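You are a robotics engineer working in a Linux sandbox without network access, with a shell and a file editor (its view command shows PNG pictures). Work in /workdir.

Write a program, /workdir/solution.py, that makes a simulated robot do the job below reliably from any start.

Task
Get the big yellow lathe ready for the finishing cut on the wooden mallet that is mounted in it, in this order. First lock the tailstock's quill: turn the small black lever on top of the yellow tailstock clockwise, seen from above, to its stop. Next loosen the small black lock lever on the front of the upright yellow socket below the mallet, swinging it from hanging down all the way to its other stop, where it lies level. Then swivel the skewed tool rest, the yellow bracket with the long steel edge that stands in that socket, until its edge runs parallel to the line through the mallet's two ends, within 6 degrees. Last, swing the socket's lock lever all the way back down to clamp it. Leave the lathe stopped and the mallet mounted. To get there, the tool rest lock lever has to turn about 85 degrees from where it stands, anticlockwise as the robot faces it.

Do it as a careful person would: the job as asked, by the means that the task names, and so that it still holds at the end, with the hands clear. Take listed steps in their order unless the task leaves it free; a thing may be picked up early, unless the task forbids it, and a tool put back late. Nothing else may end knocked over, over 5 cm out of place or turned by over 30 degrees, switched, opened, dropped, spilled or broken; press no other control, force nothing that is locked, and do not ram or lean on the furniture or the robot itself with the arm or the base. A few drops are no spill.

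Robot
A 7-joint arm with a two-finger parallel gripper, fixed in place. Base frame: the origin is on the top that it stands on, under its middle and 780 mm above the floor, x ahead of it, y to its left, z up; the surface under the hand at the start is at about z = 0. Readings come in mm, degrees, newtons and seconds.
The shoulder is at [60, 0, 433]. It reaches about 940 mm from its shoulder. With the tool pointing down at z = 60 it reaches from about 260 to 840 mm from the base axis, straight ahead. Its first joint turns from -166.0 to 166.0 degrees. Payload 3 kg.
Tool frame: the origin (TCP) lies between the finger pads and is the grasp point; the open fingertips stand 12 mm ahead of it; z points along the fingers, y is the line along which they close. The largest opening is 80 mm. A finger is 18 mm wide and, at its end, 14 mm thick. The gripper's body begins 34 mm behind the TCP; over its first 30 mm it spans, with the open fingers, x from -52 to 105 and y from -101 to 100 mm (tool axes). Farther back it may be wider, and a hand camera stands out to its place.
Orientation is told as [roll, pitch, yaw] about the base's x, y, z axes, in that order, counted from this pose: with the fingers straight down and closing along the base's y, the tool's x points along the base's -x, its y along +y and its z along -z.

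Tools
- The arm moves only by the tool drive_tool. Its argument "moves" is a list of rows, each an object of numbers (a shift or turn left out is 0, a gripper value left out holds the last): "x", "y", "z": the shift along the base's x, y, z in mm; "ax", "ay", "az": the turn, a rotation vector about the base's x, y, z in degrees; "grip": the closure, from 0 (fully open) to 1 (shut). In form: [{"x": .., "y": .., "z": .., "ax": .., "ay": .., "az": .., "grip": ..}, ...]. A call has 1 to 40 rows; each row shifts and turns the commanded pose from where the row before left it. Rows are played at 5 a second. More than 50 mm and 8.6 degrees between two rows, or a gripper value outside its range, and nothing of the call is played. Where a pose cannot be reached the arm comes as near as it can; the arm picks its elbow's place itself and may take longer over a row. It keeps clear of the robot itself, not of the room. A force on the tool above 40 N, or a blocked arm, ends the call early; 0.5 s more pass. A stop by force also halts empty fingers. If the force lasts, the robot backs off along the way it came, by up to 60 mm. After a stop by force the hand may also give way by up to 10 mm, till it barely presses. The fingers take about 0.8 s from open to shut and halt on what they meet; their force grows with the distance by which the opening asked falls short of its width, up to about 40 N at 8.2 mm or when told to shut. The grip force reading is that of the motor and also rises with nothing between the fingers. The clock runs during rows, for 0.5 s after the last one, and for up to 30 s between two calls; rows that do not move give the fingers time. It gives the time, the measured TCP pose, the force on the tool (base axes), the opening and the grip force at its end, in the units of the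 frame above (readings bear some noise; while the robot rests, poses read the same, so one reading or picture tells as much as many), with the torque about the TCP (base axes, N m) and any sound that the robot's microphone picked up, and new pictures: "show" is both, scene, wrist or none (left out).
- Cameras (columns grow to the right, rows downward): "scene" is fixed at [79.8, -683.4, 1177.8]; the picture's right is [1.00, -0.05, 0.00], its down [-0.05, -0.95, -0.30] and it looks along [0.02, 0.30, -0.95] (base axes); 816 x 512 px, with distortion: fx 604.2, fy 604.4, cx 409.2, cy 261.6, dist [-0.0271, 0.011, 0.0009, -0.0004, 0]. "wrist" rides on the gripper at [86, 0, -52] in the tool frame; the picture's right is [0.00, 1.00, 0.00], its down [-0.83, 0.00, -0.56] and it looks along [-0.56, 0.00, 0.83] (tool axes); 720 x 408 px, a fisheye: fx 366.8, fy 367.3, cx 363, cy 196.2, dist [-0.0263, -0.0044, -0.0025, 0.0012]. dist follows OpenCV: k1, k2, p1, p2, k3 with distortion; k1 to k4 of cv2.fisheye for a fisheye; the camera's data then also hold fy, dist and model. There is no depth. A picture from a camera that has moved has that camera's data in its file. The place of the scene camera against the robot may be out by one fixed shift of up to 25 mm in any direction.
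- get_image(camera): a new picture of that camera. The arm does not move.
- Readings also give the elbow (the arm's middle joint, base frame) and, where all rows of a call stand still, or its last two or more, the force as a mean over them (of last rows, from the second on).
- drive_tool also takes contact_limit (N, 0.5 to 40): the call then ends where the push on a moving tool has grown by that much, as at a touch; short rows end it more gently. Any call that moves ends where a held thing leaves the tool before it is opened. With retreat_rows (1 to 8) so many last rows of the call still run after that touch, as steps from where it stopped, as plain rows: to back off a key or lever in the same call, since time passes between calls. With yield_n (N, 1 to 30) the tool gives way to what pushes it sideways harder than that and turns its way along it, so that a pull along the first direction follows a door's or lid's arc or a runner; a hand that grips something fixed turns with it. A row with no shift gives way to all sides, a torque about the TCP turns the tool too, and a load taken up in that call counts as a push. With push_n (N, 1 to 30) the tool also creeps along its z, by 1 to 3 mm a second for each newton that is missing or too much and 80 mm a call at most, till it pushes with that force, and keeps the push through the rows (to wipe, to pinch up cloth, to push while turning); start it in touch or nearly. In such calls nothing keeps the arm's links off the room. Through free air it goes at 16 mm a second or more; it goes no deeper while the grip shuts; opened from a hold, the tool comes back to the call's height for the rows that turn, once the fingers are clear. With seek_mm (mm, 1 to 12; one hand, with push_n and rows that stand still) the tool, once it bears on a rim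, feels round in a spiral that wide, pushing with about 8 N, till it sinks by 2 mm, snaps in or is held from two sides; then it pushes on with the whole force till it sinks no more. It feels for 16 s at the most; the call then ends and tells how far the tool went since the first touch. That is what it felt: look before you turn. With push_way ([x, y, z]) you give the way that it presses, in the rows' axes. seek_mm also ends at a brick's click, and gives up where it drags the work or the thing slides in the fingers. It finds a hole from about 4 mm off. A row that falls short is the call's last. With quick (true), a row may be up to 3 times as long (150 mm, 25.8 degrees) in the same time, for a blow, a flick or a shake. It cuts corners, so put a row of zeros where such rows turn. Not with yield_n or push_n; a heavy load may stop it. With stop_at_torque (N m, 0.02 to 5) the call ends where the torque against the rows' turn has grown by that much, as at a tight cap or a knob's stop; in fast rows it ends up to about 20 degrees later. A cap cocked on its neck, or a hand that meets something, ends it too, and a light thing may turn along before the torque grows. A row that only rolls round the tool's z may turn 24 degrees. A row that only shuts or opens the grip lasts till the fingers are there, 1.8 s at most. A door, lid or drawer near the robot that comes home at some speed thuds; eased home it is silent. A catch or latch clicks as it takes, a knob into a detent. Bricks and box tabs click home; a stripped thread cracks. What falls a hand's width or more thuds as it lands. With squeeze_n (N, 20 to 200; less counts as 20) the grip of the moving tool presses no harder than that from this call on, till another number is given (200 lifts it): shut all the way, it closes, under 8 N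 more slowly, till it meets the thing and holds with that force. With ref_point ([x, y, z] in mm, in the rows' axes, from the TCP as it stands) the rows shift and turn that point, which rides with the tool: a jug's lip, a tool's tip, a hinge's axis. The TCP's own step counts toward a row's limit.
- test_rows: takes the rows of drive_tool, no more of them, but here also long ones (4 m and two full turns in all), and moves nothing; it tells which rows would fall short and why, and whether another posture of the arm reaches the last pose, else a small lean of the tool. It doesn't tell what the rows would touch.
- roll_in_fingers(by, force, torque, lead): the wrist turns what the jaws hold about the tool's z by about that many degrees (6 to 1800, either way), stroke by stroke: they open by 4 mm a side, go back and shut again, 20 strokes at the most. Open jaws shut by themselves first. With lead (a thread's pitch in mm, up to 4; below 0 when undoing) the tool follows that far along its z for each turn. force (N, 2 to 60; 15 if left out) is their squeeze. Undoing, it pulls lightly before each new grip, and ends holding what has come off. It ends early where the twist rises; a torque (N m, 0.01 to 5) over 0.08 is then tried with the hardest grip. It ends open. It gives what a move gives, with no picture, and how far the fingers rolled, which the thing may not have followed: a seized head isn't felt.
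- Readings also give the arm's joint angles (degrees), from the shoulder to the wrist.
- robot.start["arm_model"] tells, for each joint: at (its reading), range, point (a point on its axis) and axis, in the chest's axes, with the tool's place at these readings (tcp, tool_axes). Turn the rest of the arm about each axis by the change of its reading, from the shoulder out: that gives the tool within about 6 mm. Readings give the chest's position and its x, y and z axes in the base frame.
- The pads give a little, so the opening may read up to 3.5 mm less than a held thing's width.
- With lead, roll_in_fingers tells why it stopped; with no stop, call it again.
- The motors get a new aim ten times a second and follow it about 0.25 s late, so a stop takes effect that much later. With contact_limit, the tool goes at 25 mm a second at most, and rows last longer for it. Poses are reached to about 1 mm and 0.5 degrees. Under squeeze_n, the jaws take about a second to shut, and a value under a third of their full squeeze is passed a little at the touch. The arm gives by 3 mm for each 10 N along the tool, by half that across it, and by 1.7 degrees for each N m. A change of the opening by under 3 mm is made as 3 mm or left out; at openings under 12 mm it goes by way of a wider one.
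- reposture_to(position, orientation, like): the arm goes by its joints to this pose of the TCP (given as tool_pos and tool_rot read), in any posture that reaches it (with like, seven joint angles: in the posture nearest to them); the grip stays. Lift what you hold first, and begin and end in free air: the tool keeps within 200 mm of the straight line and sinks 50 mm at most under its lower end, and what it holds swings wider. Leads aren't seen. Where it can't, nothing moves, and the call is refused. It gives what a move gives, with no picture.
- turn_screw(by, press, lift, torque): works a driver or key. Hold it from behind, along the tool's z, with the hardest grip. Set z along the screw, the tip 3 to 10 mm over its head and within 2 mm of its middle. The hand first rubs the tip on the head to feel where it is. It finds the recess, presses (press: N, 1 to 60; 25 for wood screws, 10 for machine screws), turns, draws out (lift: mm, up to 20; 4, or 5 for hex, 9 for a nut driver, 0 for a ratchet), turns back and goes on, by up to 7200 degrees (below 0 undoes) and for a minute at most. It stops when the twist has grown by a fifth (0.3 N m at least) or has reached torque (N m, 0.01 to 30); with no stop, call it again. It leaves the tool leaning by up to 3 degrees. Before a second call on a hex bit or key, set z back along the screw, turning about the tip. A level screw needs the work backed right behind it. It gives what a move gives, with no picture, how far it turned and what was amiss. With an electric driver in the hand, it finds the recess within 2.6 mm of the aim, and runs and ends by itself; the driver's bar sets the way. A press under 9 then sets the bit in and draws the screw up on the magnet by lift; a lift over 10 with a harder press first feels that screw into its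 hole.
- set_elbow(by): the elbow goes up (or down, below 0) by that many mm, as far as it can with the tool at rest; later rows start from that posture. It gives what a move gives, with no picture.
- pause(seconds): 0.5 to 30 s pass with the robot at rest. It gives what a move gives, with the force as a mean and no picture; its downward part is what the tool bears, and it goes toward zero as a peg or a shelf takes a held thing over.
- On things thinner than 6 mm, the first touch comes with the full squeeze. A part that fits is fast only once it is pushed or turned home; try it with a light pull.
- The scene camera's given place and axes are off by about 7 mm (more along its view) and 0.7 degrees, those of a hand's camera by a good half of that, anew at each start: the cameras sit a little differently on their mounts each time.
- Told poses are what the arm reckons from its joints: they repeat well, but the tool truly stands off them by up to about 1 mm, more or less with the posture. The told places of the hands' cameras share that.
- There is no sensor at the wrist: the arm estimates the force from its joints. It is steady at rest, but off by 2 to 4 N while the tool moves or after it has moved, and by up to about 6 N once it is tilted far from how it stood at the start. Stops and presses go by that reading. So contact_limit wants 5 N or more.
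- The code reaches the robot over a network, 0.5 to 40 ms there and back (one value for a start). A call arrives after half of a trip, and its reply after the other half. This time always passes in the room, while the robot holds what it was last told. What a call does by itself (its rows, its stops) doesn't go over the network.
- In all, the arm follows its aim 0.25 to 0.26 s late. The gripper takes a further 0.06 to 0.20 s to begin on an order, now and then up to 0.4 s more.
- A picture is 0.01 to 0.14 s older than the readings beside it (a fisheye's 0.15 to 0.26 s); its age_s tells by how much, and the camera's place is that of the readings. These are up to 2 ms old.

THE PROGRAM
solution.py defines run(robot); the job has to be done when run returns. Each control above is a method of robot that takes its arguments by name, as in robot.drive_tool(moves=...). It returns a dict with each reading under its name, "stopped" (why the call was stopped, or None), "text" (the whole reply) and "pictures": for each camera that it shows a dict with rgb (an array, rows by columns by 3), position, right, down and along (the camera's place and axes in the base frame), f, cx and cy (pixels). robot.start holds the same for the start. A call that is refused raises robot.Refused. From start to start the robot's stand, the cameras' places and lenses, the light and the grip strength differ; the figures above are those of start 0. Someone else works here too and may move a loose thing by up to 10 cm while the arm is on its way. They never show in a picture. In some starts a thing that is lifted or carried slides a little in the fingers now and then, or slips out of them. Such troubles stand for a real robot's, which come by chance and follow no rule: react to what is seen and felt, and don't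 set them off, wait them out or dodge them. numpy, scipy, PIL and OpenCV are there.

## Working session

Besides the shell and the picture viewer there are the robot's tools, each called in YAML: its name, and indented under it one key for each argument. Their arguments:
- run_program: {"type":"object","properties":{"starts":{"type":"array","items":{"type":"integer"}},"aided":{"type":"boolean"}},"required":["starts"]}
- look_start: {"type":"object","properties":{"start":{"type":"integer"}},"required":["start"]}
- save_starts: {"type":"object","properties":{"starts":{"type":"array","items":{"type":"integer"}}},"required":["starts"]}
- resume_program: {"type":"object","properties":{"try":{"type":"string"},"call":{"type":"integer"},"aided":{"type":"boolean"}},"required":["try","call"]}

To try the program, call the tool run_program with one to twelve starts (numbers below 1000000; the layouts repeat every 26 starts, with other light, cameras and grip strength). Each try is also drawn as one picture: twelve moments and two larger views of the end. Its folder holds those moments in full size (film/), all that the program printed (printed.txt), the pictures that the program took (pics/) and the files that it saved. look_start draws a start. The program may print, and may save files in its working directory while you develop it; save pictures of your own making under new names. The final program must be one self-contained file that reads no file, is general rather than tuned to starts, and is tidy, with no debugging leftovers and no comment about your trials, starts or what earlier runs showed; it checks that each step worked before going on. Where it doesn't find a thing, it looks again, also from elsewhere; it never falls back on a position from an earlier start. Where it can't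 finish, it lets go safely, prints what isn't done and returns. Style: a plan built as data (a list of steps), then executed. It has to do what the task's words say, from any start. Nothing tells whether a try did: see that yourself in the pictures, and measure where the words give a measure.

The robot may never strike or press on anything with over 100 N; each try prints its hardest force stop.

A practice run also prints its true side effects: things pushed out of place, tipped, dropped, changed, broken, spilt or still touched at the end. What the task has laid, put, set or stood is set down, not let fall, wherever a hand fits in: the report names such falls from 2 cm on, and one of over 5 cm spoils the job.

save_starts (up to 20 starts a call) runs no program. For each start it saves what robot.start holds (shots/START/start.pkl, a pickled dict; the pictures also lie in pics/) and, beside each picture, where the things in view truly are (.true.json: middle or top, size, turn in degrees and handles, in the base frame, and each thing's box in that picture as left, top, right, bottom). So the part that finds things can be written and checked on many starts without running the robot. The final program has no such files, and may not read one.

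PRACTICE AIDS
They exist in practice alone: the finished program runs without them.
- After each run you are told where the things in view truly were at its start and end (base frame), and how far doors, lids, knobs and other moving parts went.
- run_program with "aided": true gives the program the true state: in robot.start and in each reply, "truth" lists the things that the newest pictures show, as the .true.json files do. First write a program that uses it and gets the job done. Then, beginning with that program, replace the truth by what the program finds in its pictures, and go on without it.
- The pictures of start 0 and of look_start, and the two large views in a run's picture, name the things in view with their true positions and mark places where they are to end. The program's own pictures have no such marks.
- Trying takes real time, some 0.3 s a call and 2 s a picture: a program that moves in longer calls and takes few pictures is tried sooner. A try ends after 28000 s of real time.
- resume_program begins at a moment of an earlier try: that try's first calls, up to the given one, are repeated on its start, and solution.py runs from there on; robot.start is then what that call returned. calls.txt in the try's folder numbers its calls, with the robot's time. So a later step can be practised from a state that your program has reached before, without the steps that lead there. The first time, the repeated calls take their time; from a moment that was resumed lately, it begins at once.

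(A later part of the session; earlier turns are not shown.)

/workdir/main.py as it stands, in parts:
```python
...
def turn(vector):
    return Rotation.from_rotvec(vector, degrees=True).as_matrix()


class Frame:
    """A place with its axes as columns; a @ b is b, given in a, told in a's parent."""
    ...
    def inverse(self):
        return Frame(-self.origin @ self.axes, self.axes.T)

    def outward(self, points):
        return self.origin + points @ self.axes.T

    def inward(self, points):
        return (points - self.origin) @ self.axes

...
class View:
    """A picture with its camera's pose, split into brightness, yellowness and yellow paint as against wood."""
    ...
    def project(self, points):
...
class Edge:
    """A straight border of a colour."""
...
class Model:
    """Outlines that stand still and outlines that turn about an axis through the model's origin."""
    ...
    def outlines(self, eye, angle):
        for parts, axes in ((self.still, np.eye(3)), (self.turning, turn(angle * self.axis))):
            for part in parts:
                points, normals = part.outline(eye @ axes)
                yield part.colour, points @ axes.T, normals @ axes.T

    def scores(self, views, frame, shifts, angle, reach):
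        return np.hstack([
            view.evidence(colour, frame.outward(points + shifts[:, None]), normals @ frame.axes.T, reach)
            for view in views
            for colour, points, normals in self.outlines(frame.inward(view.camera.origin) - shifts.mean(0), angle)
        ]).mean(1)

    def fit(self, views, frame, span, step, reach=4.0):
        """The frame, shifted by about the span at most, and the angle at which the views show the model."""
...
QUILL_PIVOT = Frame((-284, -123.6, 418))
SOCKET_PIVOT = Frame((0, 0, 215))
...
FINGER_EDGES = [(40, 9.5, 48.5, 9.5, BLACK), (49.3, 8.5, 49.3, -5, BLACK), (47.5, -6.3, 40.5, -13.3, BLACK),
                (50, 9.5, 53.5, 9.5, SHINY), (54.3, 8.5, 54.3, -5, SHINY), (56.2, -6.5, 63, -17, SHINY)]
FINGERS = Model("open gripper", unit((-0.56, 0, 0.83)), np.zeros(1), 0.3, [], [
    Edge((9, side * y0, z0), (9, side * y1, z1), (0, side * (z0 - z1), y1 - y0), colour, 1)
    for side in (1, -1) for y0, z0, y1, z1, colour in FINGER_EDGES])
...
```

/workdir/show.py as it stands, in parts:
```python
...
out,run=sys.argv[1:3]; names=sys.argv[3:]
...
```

run_program:
  starts: [49,39,26,27,28]

```text
start 49: the program ran to its end; ended at 110 s after 99 calls; force stops 0; side effects: none; picture: runs/018_start49/film.png
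truly, at the start (base frame, mm): quill lock lever middle [519.0, -320.0, 410.0], turned to 80.0 degrees (shut 0.0, open 90.0); tool rest lock lever middle [334.0, -48.0, 201.0], turned to 0.0 degrees (shut 0.0, open 90.0); tool rest middle [403.0, -41.0, 318.0], turned to 19.7 degrees (shut -25.0, open 25.0); tailstock quill middle [500.0, -294.0, 350.0], slid to -0.2 (shut -40.0, open 40.0); live centre middle [500.0, -209.0, 350.0], turned to -0.0 degrees (shut 0.0, open 360.0); tailstock door middle [450.0, -345.0, 292.0], turned to -0.0 degrees (shut 0.0, open 100.0); tailstock hand wheel middle [503.0, -500.0, 348.0], turned to -14.1 degrees (shut -3600.0, open 3600.0); mallet blank middle [504.0, -26.0, 349.0], turned 88.0 degrees; tailstock middle [495.0, -374.0, 203.0], slid to 0.0 (shut -160.0, open 200.0); tool rest post middle [392.0, -48.0, 213.0], slid to 0.0 (shut -24.0, open 25.0)
truly, at the end (base frame, mm): quill lock lever middle [528.0, -333.0, 410.0], turned to 0.0 degrees (shut 0.0, open 90.0); tool rest lock lever middle [333.0, -48.0, 201.0], turned to -0.0 degrees (shut 0.0, open 90.0); tool rest middle [405.0, -46.0, 317.0], turned to -3.4 degrees (shut -25.0, open 25.0); live centre middle [500.0, -209.0, 350.0], turned to -0.1 degrees (shut 0.0, open 360.0); mallet blank middle [500.0, -26.0, 350.0], turned 10.0 degrees; tailstock quill middle [500.0, -294.0, 350.0], slid to -0.2 (shut -40.0, open 40.0); tailstock door middle [450.0, -345.0, 292.0], turned to -0.0 degrees (shut 0.0, open 100.0); hexagon bar middle [445.0, 281.0, 476.0], turned -87.0 degrees; wire brush middle [484.0, 307.0, 480.0], turned -61.0 degrees; small spanner middle [537.0, 300.0, 470.0], turned -75.0 degrees; direction knob middle [368.0, 292.0, 407.0], turned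 to -30.0 degrees (shut -30.0, open 30.0); tool rest banjo middle [464.0, -52.0, 131.0], slid to 1.1 (shut -30.0, open 70.0); blow gun middle [733.0, 186.0, 394.0], turned -90.0 degrees; headstock mat middle [493.0, 333.0, 467.0], turned -90.0 degrees
truly, parts that move: quill lock lever turns from 0 (shut) to 90 (open) degrees: 80 at the start, -0 to 80 on the way, 0 at the end; tool rest lock lever turns from 0 (shut) to 90 (open) degrees: 0 at the start, 0 to 90 on the way, -0 at the end; tool rest turns from -25 (shut) to 25 (open) degrees: 19.7 at the start, -3.4 to 19.7 on the way, -3.4 at the end; tailstock quill slides from -40 (shut) to 40 (open) mm: -0.2 at the start, -0.2 to -0.2 on the way, -0.2 at the end; live centre turns from 0 (shut) to 360 (open) degrees: -0 at the start, -0.1 to -0 on the way, -0.1 at the end; tailstock door turns from 0 (shut) to 100 (open) degrees: -0 at the start, -0 to -0 on the way, -0 at the end; tailstock hand wheel turns from -3600 (shut) to 3600 (open) degrees: -14.1 at the start, -14.1 to -14.1 on the way, -14.1 at the end; tailstock slides from -160 (shut) to 200 (open) mm: 0 at the start, 0 to 0.1 on the way, 0.1 at the end
loosen the socket lever: the socket lever is blocked
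Done: quill locked, tool rest clamped 0.1 degrees off the mallet's axis.

start 39: the program ran to its end; ended at 107 s after 92 calls; force stops 0; side effects: none; picture: runs/018_start39/film.png
truly, at the start (base frame, mm): quill lock lever middle [420.0, 519.0, 410.0], turned to 80.0 degrees (shut 0.0, open 90.0); tool rest lock lever middle [148.0, 334.0, 201.0], turned to 0.0 degrees (shut 0.0, open 90.0); tool rest middle [141.0, 403.0, 318.0], turned to 19.7 degrees (shut -25.0, open 25.0); tailstock door middle [445.0, 450.0, 292.0], turned to -0.0 degrees (shut 0.0, open 100.0); tailstock quill middle [394.0, 500.0, 350.0], slid to -0.2 (shut -40.0, open 40.0)
truly, at the end (base frame, mm): quill lock lever middle [433.0, 528.0, 410.0], turned to 0.0 degrees (shut 0.0, open 90.0); tool rest lock lever middle [148.0, 333.0, 201.0], turned to -0.0 degrees (shut 0.0, open 90.0); tool rest middle [145.0, 405.0, 317.0], turned to -2.7 degrees (shut -25.0, open 25.0); live centre middle [309.0, 500.0, 350.0], turned to -0.2 degrees (shut 0.0, open 360.0); mallet blank middle [126.0, 500.0, 350.0], turned 101.0 degrees; tailstock quill middle [394.0, 500.0, 350.0], slid to -0.2 (shut -40.0, open 40.0); tailstock door middle [445.0, 450.0, 292.0], turned to -0.0 degrees (shut 0.0, open 100.0); hexagon bar middle [-181.0, 445.0, 476.0], turned 3.0 degrees; wire brush middle [-207.0, 484.0, 480.0], turned 29.0 degrees; small spanner middle [-200.0, 537.0, 470.0], turned 15.0 degrees; direction knob middle [-192.0, 368.0, 407.0], turned to -30.0 degrees (shut -30.0, open 30.0); tool rest banjo middle [151.0, 464.0, 131.0], slid to 1.1 (shut -30.0, open 70.0); headstock mat middle [-233.0, 493.0, 467.0], turned 0.0 degrees
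truly, parts that move: quill lock lever turns from 0 (shut) to 90 (open) degrees: 80 at the start, -0 to 80 on the way, 0 at the end; tool rest lock lever turns from 0 (shut) to 90 (open) degrees: 0 at the start, 0 to 90 on the way, -0 at the end; tool rest turns from -25 (shut) to 25 (open) degrees: 19.7 at the start, -2.7 to 19.7 on the way, -2.7 at the end; tailstock door turns from 0 (shut) to 100 (open) degrees: -0 at the start, -0 to -0 on the way, -0 at the end; tailstock quill slides from -40 (shut) to 40 (open) mm: -0.2 at the start, -0.2 to -0.2 on the way, -0.2 at the end; live centre turns from 0 (shut) to 360 (open) degrees: 0 at the start, -0.2 to 0 on the way, -0.2 at the end; tool rest post slides from -24 (shut) to 25 (open) mm: 0 at the start, -1.8 to 0.2 on the way, -1.8 at the end; direction knob turns from -30 (shut) to 30 (open) degrees: -30 at the start, -30 to -30 on the way, -30 at the end
Done: quill locked, tool rest clamped 0.6 degrees off the mallet's axis.

start 26: the program ran to its end; ended at 112 s after 96 calls; force stops 0; side effects: none; picture: runs/018_start26/film.png
truly, at the start (base frame, mm): quill lock lever middle [70.0, -664.0, 410.0], turned to 80.0 degrees (shut 0.0, open 90.0); tool rest lock lever middle [132.0, -340.0, 201.0], turned to 0.0 degrees (shut 0.0, open 90.0); tool rest middle [186.0, -385.0, 318.0], turned to 19.7 degrees (shut -25.0, open 25.0); hexagon bar middle [443.0, -187.0, 476.0], turned -132.0 degrees; wire brush middle [489.0, -196.0, 480.0], turned -106.0 degrees; indexing bar middle [474.0, -120.0, 475.0], turned -135.0 degrees; direction knob middle [396.0, -124.0, 407.0], turned to -30.0 degrees (shut -30.0, open 30.0); small spanner middle [521.0, -238.0, 470.0], turned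 -120.0 degrees; headstock mat middle [514.0, -183.0, 467.0], turned -135.0 degrees; mallet blank middle [268.0, -446.0, 349.0], turned 41.0 degrees; centre drift middle [562.0, -139.0, 474.0], turned -110.0 degrees; stop button middle [400.0, -143.0, 305.0], slid to -0.0 (shut 0.0, open 4.0); spindle lock knob middle [468.0, -53.0, 370.0], turned to 0.0 degrees (shut 0.0, open 90.0); blow gun middle [579.0, -457.0, 394.0], turned -135.0 degrees; lathe spindle middle [592.0, -115.0, 350.0], turned to 0.0 degrees (shut 0.0, open 360.0)
truly, at the end (base frame, mm): quill lock lever middle [67.0, -680.0, 410.0], turned to 0.0 degrees (shut 0.0, open 90.0); tool rest lock lever middle [121.0, -350.0, 215.0], turned to 90.0 degrees (shut 0.0, open 90.0); tool rest middle [184.0, -388.0, 317.0], turned to -0.1 degrees (shut -25.0, open 25.0); live centre middle [135.0, -572.0, 350.0], turned to -0.1 degrees (shut 0.0, open 360.0); mallet blank middle [265.0, -443.0, 350.0], turned -32.0 degrees; tailstock quill middle [75.0, -632.0, 350.0], slid to -0.2 (shut -40.0, open 40.0); tailstock door middle [3.0, -633.0, 292.0], turned to -0.0 degrees (shut 0.0, open 100.0); hexagon bar middle [443.0, -187.0, 476.0], turned -132.0 degrees; wire brush middle [489.0, -196.0, 480.0], turned -106.0 degrees; small spanner middle [521.0, -238.0, 470.0], turned -120.0 degrees; direction knob middle [396.0, -124.0, 407.0], turned to -30.0 degrees (shut -30.0, open 30.0); tool rest banjo middle [221.0, -435.0, 131.0], slid to 1.1 (shut -30.0, open 70.0); blow gun middle [579.0, -457.0, 394.0], turned -135.0 degrees
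truly, parts that move: quill lock lever turns from 0 (shut) to 90 (open) degrees: 80 at the start, -0 to 80 on the way, 0 at the end; tool rest lock lever turns from 0 (shut) to 90 (open) degrees: 0 at the start, 0 to 90 on the way, 90 at the end; tool rest turns from -25 (shut) to 25 (open) degrees: 19.7 at the start, -0.1 to 19.7 on the way, -0.1 at the end; direction knob turns from -30 (shut) to 30 (open) degrees: -30 at the start, -30 to -30 on the way, -30 at the end; stop button slides from 0 (shut) to 4 (open) mm: -0 at the start, -0 to -0 on the way, -0 at the end; spindle lock knob turns from 0 (shut) to 90 (open) degrees: 0 at the start, 0 to 0 on the way, 0 at the end; lathe spindle turns from 0 (shut) to 360 (open) degrees: 0 at the start, 0 to 0 on the way, 0 at the end; live centre turns from 0 (shut) to 360 (open) degrees: 0 at the start, -0.1 to 0 on the way, -0.1 at the end
swivel the tool rest parallel to the mallet: the tool rest is 3.7 degrees off parallel
swivel the tool rest parallel to the mallet: the tool rest is 3.8 degrees off parallel
swivel the tool rest parallel to the mallet: the tool rest is 3.7 degrees off parallel
Not done: swivel the tool rest parallel to the mallet; clamp the socket lever; see that the tool rest stayed parallel

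start 27: the program ran to its end; ended at 108 s after 91 calls; force stops 0; side effects: none; picture: runs/018_start27/film.png
truly, at the start (base frame, mm): quill lock lever middle [105.0, -699.0, 410.0], turned to 80.0 degrees (shut 0.0, open 90.0); tool rest lock lever middle [167.0, -376.0, 201.0], turned to 0.0 degrees (shut 0.0, open 90.0); tool rest middle [221.0, -420.0, 318.0], turned to 19.7 degrees (shut -25.0, open 25.0); live centre middle [170.0, -607.0, 350.0], turned to 0.0 degrees (shut 0.0, open 360.0); tailstock quill middle [110.0, -668.0, 350.0], slid to -0.2 (shut -40.0, open 40.0); tailstock door middle [39.0, -668.0, 292.0], turned to -0.0 degrees (shut 0.0, open 100.0); mallet blank middle [303.0, -481.0, 349.0], turned 41.0 degrees; tool rest post middle [208.0, -417.0, 213.0], slid to 0.0 (shut -24.0, open 25.0)
truly, at the end (base frame, mm): quill lock lever middle [103.0, -715.0, 410.0], turned to 0.0 degrees (shut 0.0, open 90.0); tool rest lock lever middle [167.0, -375.0, 201.0], turned to -0.0 degrees (shut 0.0, open 90.0); tool rest middle [219.0, -424.0, 317.0], turned to -2.9 degrees (shut -25.0, open 25.0); live centre middle [170.0, -607.0, 350.0], turned to -0.1 degrees (shut 0.0, open 360.0); mallet blank middle [300.0, -478.0, 350.0], turned -35.0 degrees; tailstock quill middle [110.0, -668.0, 350.0], slid to -0.2 (shut -40.0, open 40.0); tailstock door middle [39.0, -668.0, 292.0], turned to -0.0 degrees (shut 0.0, open 100.0); hexagon bar middle [478.0, -222.0, 476.0], turned -132.0 degrees; wire brush middle [524.0, -231.0, 480.0], turned -106.0 degrees; small spanner middle [557.0, -273.0, 470.0], turned -120.0 degrees; direction knob middle [431.0, -160.0, 407.0], turned to -30.0 degrees (shut -30.0,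 open 30.0); tool rest banjo middle [257.0, -471.0, 131.0], slid to 1.1 (shut -30.0, open 70.0); blow gun middle [615.0, -493.0, 394.0], turned -135.0 degrees; headstock mat middle [549.0, -219.0, 467.0], turned -135.0 degrees
truly, parts that move: quill lock lever turns from 0 (shut) to 90 (open) degrees: 80 at the start, -0 to 80 on the way, 0 at the end; tool rest lock lever turns from 0 (shut) to 90 (open) degrees: 0 at the start, 0 to 90 on the way, -0 at the end; tool rest turns from -25 (shut) to 25 (open) degrees: 19.7 at the start, -2.9 to 19.7 on the way, -2.9 at the end; live centre turns from 0 (shut) to 360 (open) degrees: 0 at the start, -0.1 to 0.1 on the way, -0.1 at the end; tailstock quill slides from -40 (shut) to 40 (open) mm: -0.2 at the start, -0.2 to -0.2 on the way, -0.2 at the end; tailstock door turns from 0 (shut) to 100 (open) degrees: -0 at the start, -0 to -0 on the way, -0 at the end; tool rest post slides from -24 (shut) to 25 (open) mm: 0 at the start, -1.7 to 0.2 on the way, -1.7 at the end; direction knob turns from -30 (shut) to 30 (open) degrees: -30 at the start, -30 to -30 on the way, -30 at the end
Done: quill locked, tool rest clamped 0.7 degrees off the mallet's axis.

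start 28: the program ran to its end; ended at 103 s after 91 calls; force stops 0; side effects: none; picture: runs/018_start28/film.png
truly, at the start (base frame, mm): quill lock lever middle [141.0, -664.0, 410.0], turned to 80.0 degrees (shut 0.0, open 90.0); tool rest lock lever middle [202.0, -340.0, 201.0], turned to 0.0 degrees (shut 0.0, open 90.0); tool rest middle [256.0, -385.0, 318.0], turned to 19.7 degrees (shut -25.0, open 25.0); live centre middle [206.0, -572.0, 350.0], turned to 0.0 degrees (shut 0.0, open 360.0); mallet blank middle [338.0, -446.0, 349.0], turned 41.0 degrees; tailstock quill middle [146.0, -632.0, 350.0], slid to -0.2 (shut -40.0, open 40.0); tailstock door middle [74.0, -633.0, 292.0], turned to -0.0 degrees (shut 0.0, open 100.0); hexagon bar middle [513.0, -187.0, 476.0], turned -132.0 degrees
truly, at the end (base frame, mm): quill lock lever middle [138.0, -680.0, 410.0], turned to 0.0 degrees (shut 0.0, open 90.0); tool rest lock lever middle [202.0, -340.0, 201.0], turned to -0.0 degrees (shut 0.0, open 90.0); tool rest middle [254.0, -389.0, 317.0], turned to -2.5 degrees (shut -25.0, open 25.0); live centre middle [206.0, -572.0, 350.0], turned to -0.2 degrees (shut 0.0, open 360.0); mallet blank middle [335.0, -443.0, 350.0], turned -37.0 degrees; tailstock quill middle [146.0, -632.0, 350.0], slid to -0.2 (shut -40.0, open 40.0); tailstock door middle [74.0, -633.0, 292.0], turned to -0.0 degrees (shut 0.0, open 100.0); hexagon bar middle [513.0, -187.0, 476.0], turned -132.0 degrees; wire brush middle [560.0, -196.0, 480.0], turned -106.0 degrees; small spanner middle [592.0, -238.0, 470.0], turned -120.0 degrees; direction knob middle [467.0, -124.0, 407.0], turned to -30.0 degrees (shut -30.0, open 30.0); tool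 rest banjo middle [292.0, -435.0, 131.0], slid to 1.2 (shut -30.0, open 70.0); blow gun middle [650.0, -457.0, 394.0], turned -135.0 degrees; headstock mat middle [584.0, -183.0, 467.0], turned -135.0 degrees
truly, parts that move: quill lock lever turns from 0 (shut) to 90 (open) degrees: 80 at the start, -0 to 80 on the way, 0 at the end; tool rest lock lever turns from 0 (shut) to 90 (open) degrees: 0 at the start, 0 to 90 on the way, -0 at the end; tool rest turns from -25 (shut) to 25 (open) degrees: 19.7 at the start, -2.5 to 19.7 on the way, -2.5 at the end; live centre turns from 0 (shut) to 360 (open) degrees: 0 at the start, -0.2 to 0 on the way, -0.2 at the end; tailstock quill slides from -40 (shut) to 40 (open) mm: -0.2 at the start, -0.2 to -0.2 on the way, -0.2 at the end; tailstock door turns from 0 (shut) to 100 (open) degrees: -0 at the start, -0 to -0 on the way, -0 at the end; tool rest banjo slides from -30 (shut) to 70 (open) mm: 0.7 at the start, 0.7 to 1.2 on the way, 1.2 at the end; direction knob turns from -30 (shut) to 30 (open) degrees: -30 at the start, -30 to -30 on the way, -30 at the end
Done: quill locked, tool rest clamped 1.2 degrees off the mallet's axis.
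```

```bash
cd /workdir; echo 26; grep -v PIC runs/018_start26/log.txt | cut -c1-125 | grep -v "contact_limit': 20"; echo 49; grep -v PIC runs/018_start49/log.txt | cut -c1-150 | sed -n 1,48p
```

```text
26
MOVE 8.3 [172.1, -440.7, 560.1] lag 0.5 F 2.8 [-23, -19, -43, 112, -16, 92, -18] {} 
FIT open gripper 1 173.0 -438.0 555.5 135.9 -0.0 0.48
FIT mallet 1 169.9 -388.0 0.0 46.0 -0.66 0.3
MOVE 15.9 [68.9, -660.4, 494.9] lag 0.4 F 3.1 [-48, 28, -54, 83, 23, 81, -57] {} 
FIT quill lever 2 55.9 -668.8 423.0 45.34 -14.35 0.7
MOVE 20.1 [69.2, -660.4, 494.8] lag 0.5 F 2.8 [-48, 28, -54, 83, 22, 81, -57] {} 
FIT quill lever 1 55.9 -668.8 422.7 45.34 -14.16 0.71
MOVE 22.2 [74.0, -622.6, 483.3] lag 0.8 F 2.3 [-40, 19, -57, 96, 16, 74, -58] {} 
MOVE 25.2 [74.0, -621.9, 423.1] lag 1.4 F 3.3 [-39, 22, -56, 102, 20, 67, -60] {'contact_limit': 10} 
MOVE 28.7 [105.1, -683.8, 423.7] lag 3.5 F 5.8 [-42, 41, -63, 83, 37, 78, 24] {'contact_limit': 25} 
MOVE 34.0 [102.8, -683.1, 483.8] lag 1.0 F 3.7 [-43, 39, -64, 76, 35, 85, 23] {} 
MOVE 36.8 [68.4, -660.5, 495.7] lag 1.0 F 3.4 [-48, 27, -53, 83, 22, 80, -57] {} 
FIT quill lever 1 55.9 -668.8 422.5 45.34 -94.47 0.55
MOVE 41.5 [0.1, -401.6, 260.6] lag 1.6 F 1.3 [-16, -41, -105, 144, 18, 53, -111] {} 
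FIT socket lever 2 166.9 -382.6 213.1 45.34 -2.27 0.67
MOVE 45.3 [-0.1, -401.7, 260.8] lag 1.7 F 1.5 [-16, -41, -105, 144, 18, 53, -111] {} 
FIT socket lever 1 166.9 -382.6 213.3 45.34 -1.91 0.65
MOVE 47.9 [84.6, -351.9, 184.2] lag 1.4 F 2.3 [-7, -48, -114, 156, 20, 33, -118] {} 
MOVE 50.1 [119.1, -354.4, 164.4] lag 1.8 F 2.2 [0, -52, -117, 156, 20, 25, -118] {'contact_limit': 10} 
MOVE 51.2 [89.3, -383.4, 162.2] lag 4.0 F 10.4 [2, -52, -119, 150, 18, 31, -117] {} 
MOVE 53.1 [71.7, -401.5, 184.6] lag 2.1 F 8.0 [0, -49, -116, 147, 20, 36, -115] {'contact_limit': 25} 
MOVE 58.6 [37.2, -399.1, 206.4] lag 2.1 F 2.3 [-6, -46, -114, 146, 18, 42, -114] {} 
MOVE 59.6 [0.2, -401.7, 260.3] lag 1.4 F 3.7 [-15, -40, -106, 144, 20, 53, -112] {} 
FIT socket lever 1 166.9 -382.6 212.4 45.34 90.17 0.65
MOVE 64.6 [167.2, -454.3, 560.7] lag 1.2 F 4.4 [-46, -13, -26, 111, -10, 90, -25] {} 
FIT mallet 1 167.1 -382.6 0.0 45.34 0.96 0.35
FIT tool rest 1 168.7 -384.5 213.1 45.34 19.17 0.72
MOVE 68.3 [197.2, -272.6, 448.7] lag 1.1 F 3.3 [-55, -47, -8, 156, -6, 70, -13] {} 
MOVE 73.1 [197.5, -272.6, 344.3] lag 1.4 F 3.3 [-55, -39, -10, 168, -8, 51, -13] {'contact_limit': 10} 
MOVE 75.8 [236.8, -311.0, 343.7] lag 0.9 F 4.9 [-52, -27, -9, 159, -6, 47, -11] {'contact_limit': 12} 
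MOVE 77.4 [225.3, -299.8, 465.2] lag 2.0 F 2.3 [-53, -39, -7, 150, -5, 69, -12] {} 
MOVE 79.1 [166.7, -454.5, 560.1] lag 0.7 F 3.0 [-55, -12, -18, 111, -8, 90, -27] {} 
FIT mallet 1 167.2 -382.3 0.0 45.34 0.94 0.36
FIT tool rest 1 167.9 -383.6 213.1 45.34 4.59 0.7
MOVE 81.4 [152.9, -468.6, 572.8] lag 1.1 F 2.8 [-56, -10, -19, 107, -8, 92, -29] {} 
FIT mallet 1 166.7 -382.2 0.0 45.34 0.88 0.35
FIT tool rest 1 167.8 -383.6 213.1 45.34 4.6 0.68
MOVE 84.9 [218.9, -292.4, 448.6] lag 1.6 F 2.2 [-53, -40, -8, 153, -5, 68, -12] {} 
MOVE 89.7 [219.4, -292.6, 344.0] lag 1.5 F 3.7 [-52, -32, -10, 163, -7, 49, -12] {'contact_limit': 10} 
MOVE 91.2 [237.1, -310.5, 344.0] lag 1.5 F 3.5 [-51, -27, -10, 159, -6, 48, -11] {'contact_limit': 12} 
MOVE 92.8 [226.4, -299.5, 465.3] lag 1.8 F 2.3 [-52, -39, -8, 149, -5, 70, -12] {} 
MOVE 94.7 [152.7, -468.7, 572.3] lag 0.7 F 1.3 [-55, -10, -20, 107, -8, 91, -29] {} 
FIT mallet 1 166.3 -383.7 0.0 45.34 0.83 0.35
FIT tool rest 1 167.8 -383.6 213.1 45.34 4.63 0.69
MOVE 97.1 [170.0, -436.4, 580.4] lag 1.2 F 2.8 [-54, -15, -17, 111, -9, 93, -25] {} 
FIT mallet 1 167.6 -383.5 0.0 45.34 0.74 0.38
FIT tool rest 1 168.2 -383.9 213.1 45.34 4.64 0.71
MOVE 100.6 [218.9, -293.2, 448.3] lag 0.7 F 2.2 [-52, -40, -8, 153, -6, 68, -11] {} 
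MOVE 105.3 [218.7, -292.9, 343.9] lag 1.3 F 4.4 [-52, -32, -11, 163, -7, 49, -11] {'contact_limit': 10} 
MOVE 106.9 [237.0, -311.3, 343.5] lag 0.9 F 3.8 [-50, -27, -10, 159, -6, 47, -11] {'contact_limit': 12} 
MOVE 108.4 [225.9, -300.4, 464.2] lag 1.2 F 3.0 [-52, -39, -8, 150, -5, 69, -11] {} 
MOVE 110.2 [169.7, -437.0, 580.2] lag 0.7 F 2.4 [-54, -15, -18, 110, -8, 93, -25] {} 
FIT mallet 1 167.3 -383.4 0.0 45.34 0.8 0.38
FIT tool rest 1 168.2 -383.9 213.1 45.34 4.52 0.7
MOVE 112.3 [166.3, -455.0, 560.9] lag 1.0 F 2.4 [-54, -12, -19, 110, -8, 90, -26] {} 
49
MOVE 8.4 [434.5, -104.9, 559.7] lag 0.6 F 2.3 [-18, -24, 3, 123, -2, 91, -17] {} 
FIT open gripper 1 436.9 -102.0 554.6 -177.9 -0.22 0.65
FIT mallet 1 395.1 -50.5 0.0 90.0 -0.47 0.29
MOVE 15.7 [513.1, -317.5, 495.5] lag 1.1 F 2.0 [-25, -1, -10, 110, 0, 71, -34] {} 
FIT quill lever 2 514.6 -332.7 418.9 89.53 -14.22 0.74
MOVE 19.5 [512.9, -317.0, 495.1] lag 0.5 F 0.9 [-25, -1, -10, 111, 0, 71, -34] {} 
FIT quill lever 1 514.6 -332.7 419.5 89.53 -13.9 0.73
MOVE 22.1 [496.1, -287.8, 479.1] lag 0.5 F 2.9 [-24, -6, -9, 119, -1, 68, -35] {} 
MOVE 25.0 [496.3, -287.6, 419.2] lag 0.7 F 2.1 [-24, -4, -10, 125, -1, 59, -35] {'contact_limit': 10} 
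MOVE 28.5 [559.3, -309.6, 418.2] lag 2.9 F 6.5 [-22, 8, -10, 111, 1, 62, 53] {'contact_limit': 25} 
MOVE 29.2 [561.1, -312.4, 418.9] lag 2.6 F 5.0 [-22, 8, -11, 110, 2, 62, 55] {'contact_limit': 20} 
MOVE 29.9 [561.8, -314.4, 418.9] lag 2.9 F 6.1 [-22, 8, -11, 110, 2, 62, 58] {'contact_limit': 20} 
MOVE 30.6 [563.1, -317.7, 418.5] lag 2.4 F 5.6 [-22, 9, -11, 109, 2, 62, 61] {'contact_limit': 20} 
MOVE 31.3 [563.9, -319.2, 418.6] lag 3.3 F 6.5 [-22, 9, -12, 109, 2, 62, 64] {'contact_limit': 20} 
MOVE 32.0 [564.3, -319.7, 418.4] lag 5.2 F 13.0 [-21, 9, -12, 109, 2, 62, 67] {'contact_limit': 20} 
MOVE 32.7 [565.0, -319.6, 418.2] lag 7.8 F 17.2 [-21, 9, -12, 109, 2, 62, 69] {'contact_limit': 20} 
MOVE 34.2 [559.7, -312.3, 479.1] lag 0.6 F 3.6 [-21, 5, -11, 105, 1, 70, 53] {} 
MOVE 36.9 [513.0, -317.3, 495.9] lag 1.2 F 2.4 [-24, -1, -11, 110, 0, 71, -35] {} 
FIT quill lever 1 514.6 -332.7 419.7 89.53 -93.82 0.52
MOVE 41.5 [284.7, -179.5, 260.4] lag 0.8 F 5.2 [1, -30, -76, 169, 39, 48, -126] {} 
FIT socket lever 2 392.1 -49.9 215.0 89.53 -0.7 0.6
MOVE 45.4 [284.7, -179.6, 260.6] lag 0.9 F 5.1 [1, -30, -76, 169, 39, 48, -125] {} 
FIT socket lever 1 392.1 -49.9 214.9 89.53 -1.26 0.69
MOVE 47.9 [313.8, -86.1, 185.8] lag 1.2 F 5.8 [40, -39, -102, 173, 64, 23, -149] {} 
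MOVE 50.0 [340.3, -64.9, 166.3] lag 1.5 F 5.1 [51, -54, -109, 169, 72, 9, -159] {'contact_limit': 10} 
MOVE 51.1 [338.2, -102.7, 165.5] lag 6.0 F 12.1 [52, -44, -111, 167, 64, 21, -151] {} 
MOVE 52.8 [337.8, -114.9, 176.8] lag 18.4 F 4.2 [49, -40, -108, 167, 62, 24, -147] {'contact_limit': 25} stopped in row 5: the force on the tool 
MOVE 54.0 [312.0, -135.1, 185.9] lag 1.0 F 6.0 [40, -33, -106, 168, 56, 32, -144] {} 
MOVE 55.3 [283.0, -199.3, 271.1] lag 1.3 F 6.0 [-2, -25, -72, 166, 42, 54, -127] {} 
FIT socket lever 1 392.1 -49.9 215.0 89.53 73.05 0.6
MOVE 57.6 [312.0, -140.9, 190.5] lag 0.9 F 4.2 [41, -28, -106, 167, 60, 37, -146] {} 
MOVE 59.7 [339.5, -118.7, 170.8] lag 1.0 F 4.5 [52, -39, -111, 166, 65, 26, -150] {'contact_limit': 10} 
MOVE 61.0 [338.7, -129.5, 185.4] lag 1.5 F 7.1 [48, -34, -107, 166, 64, 30, -147] {'contact_limit': 25} 
MOVE 61.7 [338.5, -130.6, 187.3] lag 1.7 F 6.6 [47, -34, -106, 166, 64, 30, -146] {'contact_limit': 20} 
MOVE 62.4 [338.2, -131.5, 189.2] lag 2.1 F 8.0 [46, -34, -106, 166, 63, 30, -146] {'contact_limit': 20} 
MOVE 63.1 [338.1, -132.0, 190.7] lag 2.9 F 14.9 [46, -33, -105, 166, 64, 30, -146] {'contact_limit': 20} 
MOVE 63.8 [338.0, -132.3, 191.6] lag 4.3 F 20.6 [45, -33, -104, 166, 64, 30, -146] {'contact_limit': 20} 
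MOVE 64.9 [312.3, -150.6, 202.7] lag 1.1 F 5.3 [37, -26, -101, 167, 58, 40, -143] {} 
MOVE 66.0 [283.7, -199.3, 271.5] lag 0.6 F 4.3 [-3, -24, -71, 165, 43, 54, -128] {} 
FIT socket lever 1 392.1 -49.9 214.6 89.53 90.15 0.7
MOVE 70.7 [440.0, -99.6, 559.1] lag 1.6 F 2.9 [-33, -25, 16, 122, 3, 91, -19] {} 
FIT mallet 1 390.0 -51.4 0.0 89.53 0.97 0.39
FIT tool rest 1 393.2 -49.9 215.0 89.53 19.22 0.74
MOVE 74.0 [338.3, 50.2, 449.5] lag 0.7 F 3.7 [-18, -56, 24, 158, 20, 76, -9] {} 
MOVE 78.7 [338.8, 50.3, 344.7] lag 0.9 F 1.8 [-17, -49, 31, 170, 28, 58, -10] {'contact_limit': 10} 
MOVE 81.4 [393.3, 49.9, 344.7] lag 0.5 F 2.3 [-23, -36, 34, 162, 24, 52, -10] {'contact_limit': 12} 
MOVE 82.9 [378.9, 48.9, 465.0] lag 1.0 F 2.8 [-22, -48, 26, 151, 20, 75, -9] {} 
MOVE 84.6 [440.1, -101.6, 559.6] lag 0.9 F 1.7 [-34, -25, 16, 122, 4, 91, -19] {} 
```

```bash
cd /workdir; cat show.py; ls runs/018_start26; cat > t_cal.py <<'E'
import pickle,glob,sys,numpy as np
from main import *
np.set_printoptions(precision=1,suppress=True,linewidth=200)
ST={0:(173.2,-381.8,45),1:(208.5,-417.2,45),2:(243.9,-381.8,45),13:(148,392,180),23:(392,-48,90)}
def stand(s):
    s%=26
    k={**{i:i%3 for i in range(12)},12:1,13:13,14:1,15:2,16:1,23:23}.get(s,2)
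    x,y,h=ST[k]; return Frame((x,y,0),turn(h*Z))
def pose(d): return Frame(d['tool_pos'],Rotation.from_euler('xyz',d['tool_rot'],degrees=True).as_matrix()@np.diag([-1.,1,-1]))
def load(run): return [pickle.load(open(f,'rb')) for f in sorted(glob.glob(run+'/v*.pkl'))]
if __name__=='__main__':
  for run in sorted(glob.glob('runs/01[68]_start*')):
    s=int(run.split('start')[1]); L=stand(s); out=[]
    seen=set()
    for l in open(run+'/log.txt'):
        if l.startswith('FIT'):
            w=l.split(); name=' '.join(w[1:-7]); key=(name,w[-7]); p=np.array(w[-6:-3],float)
            if key in seen or (w[-7]=='1' and 'lever' in name): continue
            seen.add(key)
            if name=='open gripper': out.append(f'fing {w[-1]} roll {w[-2]}'); continue
            ref={'mallet':np.zeros(3),'quill lever':QUILL_PIVOT.origin}.get(name,SOCKET_PIVOT.origin)
            out.append(f'{name[:6]} {L.inward(p)-ref}')
    print(s,*out)
E
python3 t_cal.py
```

```text
import sys,pickle,cv2,numpy as np
# show.py out run names... 
out,run=sys.argv[1:3]; names=sys.argv[3:]
ims=[]
for n in names:
    d=pickle.load(open(f'{run}/{n}.pkl','rb')); im=d['pic']['rgb'][...,::-1].copy()
    im=cv2.resize(im,(720,408),interpolation=cv2.INTER_CUBIC)
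    cv2.putText(im,n,(5,25),0,0.9,(0,0,255),2); ims.append(im)
if len(ims)%2: ims.append(ims[0]*0)
cv2.imwrite(out,np.vstack([np.hstack(ims[i:i+2]) for i in range(0,len(ims),2)]))
calls.txt
film
film.png
log.txt
pics
printed.txt
solution.py
v00.pkl
v01.pkl
v02.pkl
v03.pkl
v04.pkl
v05.pkl
v06.pkl
v07.pkl
v08.pkl
v09.pkl
v10.pkl
v11.pkl
v12.pkl
1 fing 0.55 roll -0.39 mallet [-3.  -3.3  0. ] quill  [-1.2  1.8  2.5] socket [-3.   0.3  0. ] tool r [-3.  -1.2  0. ]
13 fing 0.52 roll 0.3 mallet [-3.4 -4.4  0. ] quill  [-1.9  2.8  3.5] socket [-3.4  1.3 -1.2] tool r [-3.4 -0.1 -1.2]
23 fing 0.61 roll 0.19 mallet [-2.6 -2.6  0. ] quill  [-0.4  0.3 -0.1] socket [-1.7  0.9 -1. ] tool r [-1.7 -0.7 -1. ]
26 fing 0.48 roll -0.0 mallet [-6.7 -2.1  0. ] quill  [-1.9  3.6  5. ] socket [-5.   3.9 -1.9] tool r [-5.1  1.3 -1.9]
27 fing 0.5 roll -0.3 mallet [-2.1 -4.4  0. ] quill  [-0.4  0.8  0.8] socket [-1.   0.3 -0.5] tool r [-1.  -1.1 -0.5]
28 fing 0.57 roll 0.5 mallet [-1.1 -2.3  0. ] quill  [-1.1  0.1 -0.8] socket [-1.6  0.9  0.4] tool r [-1.6 -0.2  0.4]
39 fing 0.44 roll 0.16 mallet [-5.  -3.8  0. ] quill  [-2.6  3.2  3.6] socket [-3.9  0.4 -3.9] tool r [-3.9 -1.1 -3.9]
49 fing 0.65 roll -0.22 mallet [-2.5 -3.1  0. ] quill  [-0.7  1.   0.9] socket [-1.9 -0.1  0. ] tool r [-1.9 -1.2  0. ]
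```

```bash
cd /workdir; cat > t_cal2.py <<'E'
from t_cal import *
ims=[]
for run in ['runs/018_start26','runs/018_start39','runs/018_start49']:
    d=load(run)[0]; v=View(d['pic']); P=pose(d)
    seen,roll=FINGERS.fit([v],P,(12,12,12),1.5)
    print(run,(P.inverse()@seen).origin,roll,d['pic']['f'],d['pic']['cx'],d['pic']['cy'],d['pic']['rgb'].shape)
    im=cv2.resize(d['pic']['rgb'][...,::-1],None,fx=5,fy=5,interpolation=cv2.INTER_CUBIC)
    cs=[]
    for c,p,n in FINGERS.outlines(np.zeros(3),roll):
        px=v.project(seen.outward(p)); cs.append(px)
        for q in px: cv2.circle(im,tuple(np.int32((q+.5)*5)),1,(0,0,255),-1)
    cs=np.vstack(cs); row=[]
    for m in (cs[:,0]<360,cs[:,0]>360):
        c=np.int32(cs[m].mean(0)*5); row.append(im[c[1]-180:c[1]+180,c[0]-300:c[0]+300])
    ims.append(np.hstack(row))
cv2.imwrite('v/a.png',np.vstack(ims))
E
python3 t_cal2.py
```

```text
runs/018_start26 [0.1 2.1 4.7] -0.003422597503249179 366.8 363.0 196.2 (408, 720, 3)
runs/018_start39 [-3.7  4.1  8.2] 0.15548624651380027 366.8 363.0 196.2 (408, 720, 3)
runs/018_start49 [-3.6  3.3  4.6] -0.22180949344705964 366.8 363.0 196.2 (408, 720, 3)
```

View /workdir/v/a.png

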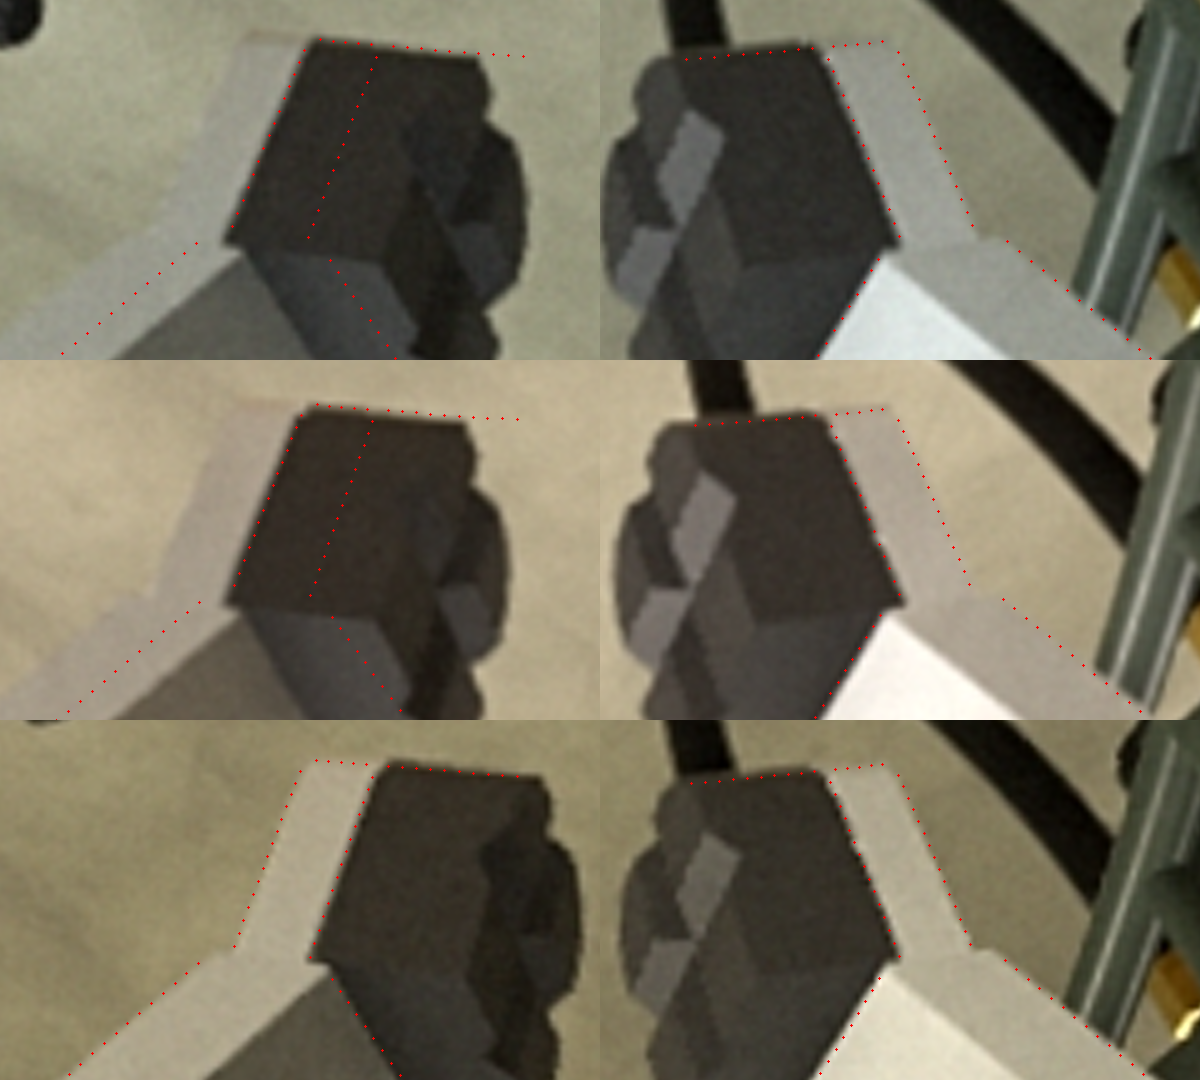

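```bash
cd /workdir; cat > t_cal3.py <<'E'
from t_cal import *
import main
def model(edges): return Model("g",FINGERS.axis,np.zeros(1),-1,[],[Edge((9,s*y0,z0),(9,s*y1,z1),(0,s*(z0-z1),y1-y0),c,1) for s in(1,-1) for y0,z0,y1,z1,c in edges])
A=model(FINGER_EDGES); B=model(FINGER_EDGES[:3])
D=[(r[5:],load(r)[0]) for r in sorted(glob.glob('runs/01[68]_start*'))]
for s in range(0,52):
    st=pickle.load(open(f'shots/{s}/start.pkl','rb')); D.append((str(s),dict(pic=st['pictures']['wrist'],tool_pos=st['tool_pos'],tool_rot=st['tool_rot'])))
for n,d in D:
    v=View(d['pic']); P=pose(d); o=[]
    for M in (A,B):
        seen,roll=M.fit([v],P,(12,12,12),1.5)
        o+=[np.append((P.inverse()@seen).origin,roll),round(B.scores([v],seen,np.zeros((1,3)),roll,1.5)[0],2)]
    print(n,*o,'***' if np.abs(o[0]-o[2]).max()>1.5 else '')
E
python3 t_cal3.py
```

```text
016_start1 [ 4.2 -1.9 -5.8 -0.4] 0.75 [ 4.2 -2.  -5.8 -0.3] 0.75 
016_start13 [-2.6  1.   8.2  0.3] 0.56 [ 1.3 -1.6  4.9  0.1] 0.84 ***
016_start23 [ 1.6 -1.3 -3.4  0.2] 0.81 [ 1.4 -1.4 -3.3  0.3] 0.82 
018_start26 [ 0.1  2.1  4.7 -0. ] 0.51 [ 3.6 -0.6  1.8 -0.1] 0.84 ***
018_start27 [ 2.3 -1.5 -7.  -0.3] 0.73 [ 2.3 -1.6 -7.  -0.3] 0.73 
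018_start28 [ 4.5  1.  -0.7  0.5] 0.8 [ 4.3  1.  -0.7  0.7] 0.81 
018_start39 [-3.7  4.1  8.2  0.2] 0.52 [ 0.3  1.2  4.5 -0.1] 0.82 ***
018_start49 [-3.6  3.3  4.6 -0.2] 0.82 [-3.6  3.2  4.6 -0.1] 0.82 
0 [-1.   2.6 -4.4 -0.1] 0.84 [-1.1  2.6 -4.3 -0.1] 0.84 
1 [ 4.2 -2.5 -5.8 -0.3] 0.84 [ 4.  -2.5 -5.6 -0.3] 0.85 
2 [ 3.9  1.  -2.7  0. ] 0.83 [ 3.7  1.  -2.7  0.2] 0.84 
3 [-6.  -1.1  7.6  0.3] 0.85 [-6.1 -1.   7.5  0.3] 0.85 
4 [ 7.5 -3.3 -3.1  0. ] 0.7 [ 9.4 -4.  -3.1  1.6] 0.65 ***
5 [-1.5  3.1  4.3  0.1] 0.81 [-1.6  3.1  4.2  0.2] 0.82 
6 [ 6.   6.7 -4.2 -0.1] 0.79 [ 5.7  6.6 -4.  -0.1] 0.8 
7 [ 1.8 -3.9 -7.3  0.3] 0.82 [ 1.4 -3.8 -7.1  0.3] 0.84 
8 [-1.   2.   0.7 -0.2] 0.88 [-1.3  2.   0.8 -0.2] 0.89 
9 [ 5.6  2.  -6.3  0.1] 0.86 [ 5.4  2.1 -6.2  0.1] 0.87 
10 [ 2.5  1.1 -0.8  0.3] 0.82 [ 2.3  1.1 -0.7  0.3] 0.83 
11 [ 1.2  1.9  5.4 -0. ] 0.66 [0.7 1.8 5.4 0.1] 0.7 
12 [ 4.2 -0.3 -2.1 -0.1] 0.93 [ 4.2 -0.2 -2.1 -0.1] 0.94 
13 [ 0.4 -1.1  4.9  0.2] 0.91 [ 0.4 -1.1  4.8  0.2] 0.91 
14 [-4.5  1.6  0.5 -0.4] 0.87 [-4.6  1.6  0.6 -0.3] 0.87 
15 [ 0.6 -1.6  1.6  0. ] 0.87 [ 0.5 -1.5  1.7  0.1] 0.88 
16 [-3.9 -1.1  3.4 -0.4] 0.89 [-3.8 -1.   3.4 -0.4] 0.9 
17 [-0.1  3.9  5.5 -0.1] 0.81 [-0.2  3.9  5.6  0. ] 0.81 
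18 [-2.9  0.3  0.2 -0.3] 0.9 [-3.1  0.4  0.3 -0.2] 0.91 
19 [ 1.3  1.5 -0.2 -0.2] 0.84 [ 1.   1.5 -0.1 -0.2] 0.85 
20 [ 0.7  3.8  7.5 -0.5] 0.85 [ 0.7  3.8  7.4 -0.6] 0.86 
21 [-0.9 -2.9  1.8 -0.1] 0.72 [-1.  -2.9  1.9 -0.2] 0.73 
22 [-4.7 -0.1  4.7  0. ] 0.89 [-4.8 -0.   4.8  0.1] 0.9 
23 [ 1.5 -1.1 -3.   0.2] 0.91 [ 1.4 -1.2 -3.   0.2] 0.91 
24 [ 0.  -1.1 -1.4  0. ] 0.85 [-0.1 -1.1 -1.4  0.1] 0.85 
25 [0.3 1.1 2.4 0.2] 0.84 [0.  1.2 2.5 0.3] 0.85 
26 [ 3.5 -0.2  1.7 -0.1] 0.84 [ 3.6 -0.2  1.8  0.1] 0.85 
27 [ 2.8 -1.3 -6.7 -0.1] 0.81 [ 2.6 -1.3 -6.6 -0.1] 0.81 
28 [ 3.9  1.3 -0.9  0.5] 0.84 [ 3.7  1.3 -0.8  0.5] 0.85 
29 [-1.7 -0.   2.3  0.2] 0.82 [-2.   0.   2.4  0.2] 0.83 
30 [-2.  -0.7  2.4  0.2] 0.91 [-2.  -0.6  2.4  0.2] 0.91 
31 [ 5.5 -1.6  5.7  0.2] 0.87 [ 5.5 -1.5  5.7  0.4] 0.88 
32 [-0.1 -1.   0.3 -0. ] 0.82 [-0.3 -1.   0.3  0.1] 0.84 
33 [-3.4 -4.1  4.4  0.3] 0.85 [-3.4 -4.   4.4  0.2] 0.85 
34 [ 2.2 -0.8  4.2  0. ] 0.86 [ 1.9 -0.8  4.3  0. ] 0.88 
35 [ 2.  -1.5 -4.4 -0.2] 0.78 [ 1.9 -1.5 -4.3 -0.3] 0.78 
36 [ 0.3  1.3 -0.3  0.1] 0.83 [ 0.2  1.3 -0.3  0.2] 0.83 
37 [-2.7  4.   1.1 -0.2] 0.85 [-3.   4.   1.2 -0.2] 0.86 
38 [ 3.7  3.6 -4.5 -0.3] 0.7 [ 3.3  3.5 -4.4 -0.4] 0.72 
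39 [ 0.7  2.6  4.9 -0.1] 0.93 [ 0.6  2.6  4.9 -0.2] 0.93 
40 [ 0.2 -1.6  0.8  0.2] 0.8 [ 0.  -1.6  0.9  0.2] 0.8 
41 [ 0.1 -3.9  3.7  0.1] 0.9 [-0.1 -3.9  3.8  0.1] 0.91 
42 [-3.9  2.9  4.   0. ] 0.68 [-4.2  2.9  4.   0.2] 0.71 
43 [-3.1 -0.1  6.7 -0. ] 0.88 [-3.1 -0.   6.7  0. ] 0.88 
44 [-1.8 -1.1  7.2 -0.3] 0.78 [-1.9 -1.1  7.1 -0.2] 0.79 
45 [1.9 0.8 7.6 0.2] 0.9 [1.9 0.8 7.5 0.1] 0.91 
46 [-3.7  2.   0.8 -0.1] 0.86 [-3.7  2.   0.8 -0.1] 0.86 
47 [ 1.6 -1.2  2.9  0. ] 0.86 [ 1.4 -1.1  3.   0.1] 0.86 
48 [ 2.8 -3.6  1.   0.4] 0.88 [ 2.6 -3.5  1.   0.3] 0.88 
49 [-3.9  2.7  4.8 -0.3] 0.92 [-3.7  2.7  4.8 -0.3] 0.92 
50 [ 1.8 -3.2 -4.1  0.3] 0.82 [ 1.7 -3.2 -4.1  0.3] 0.83 
51 [-0.8 -1.5 -2.1 -0.6] 0.9 [-0.9 -1.5 -2.  -0.6] 0.91 
```

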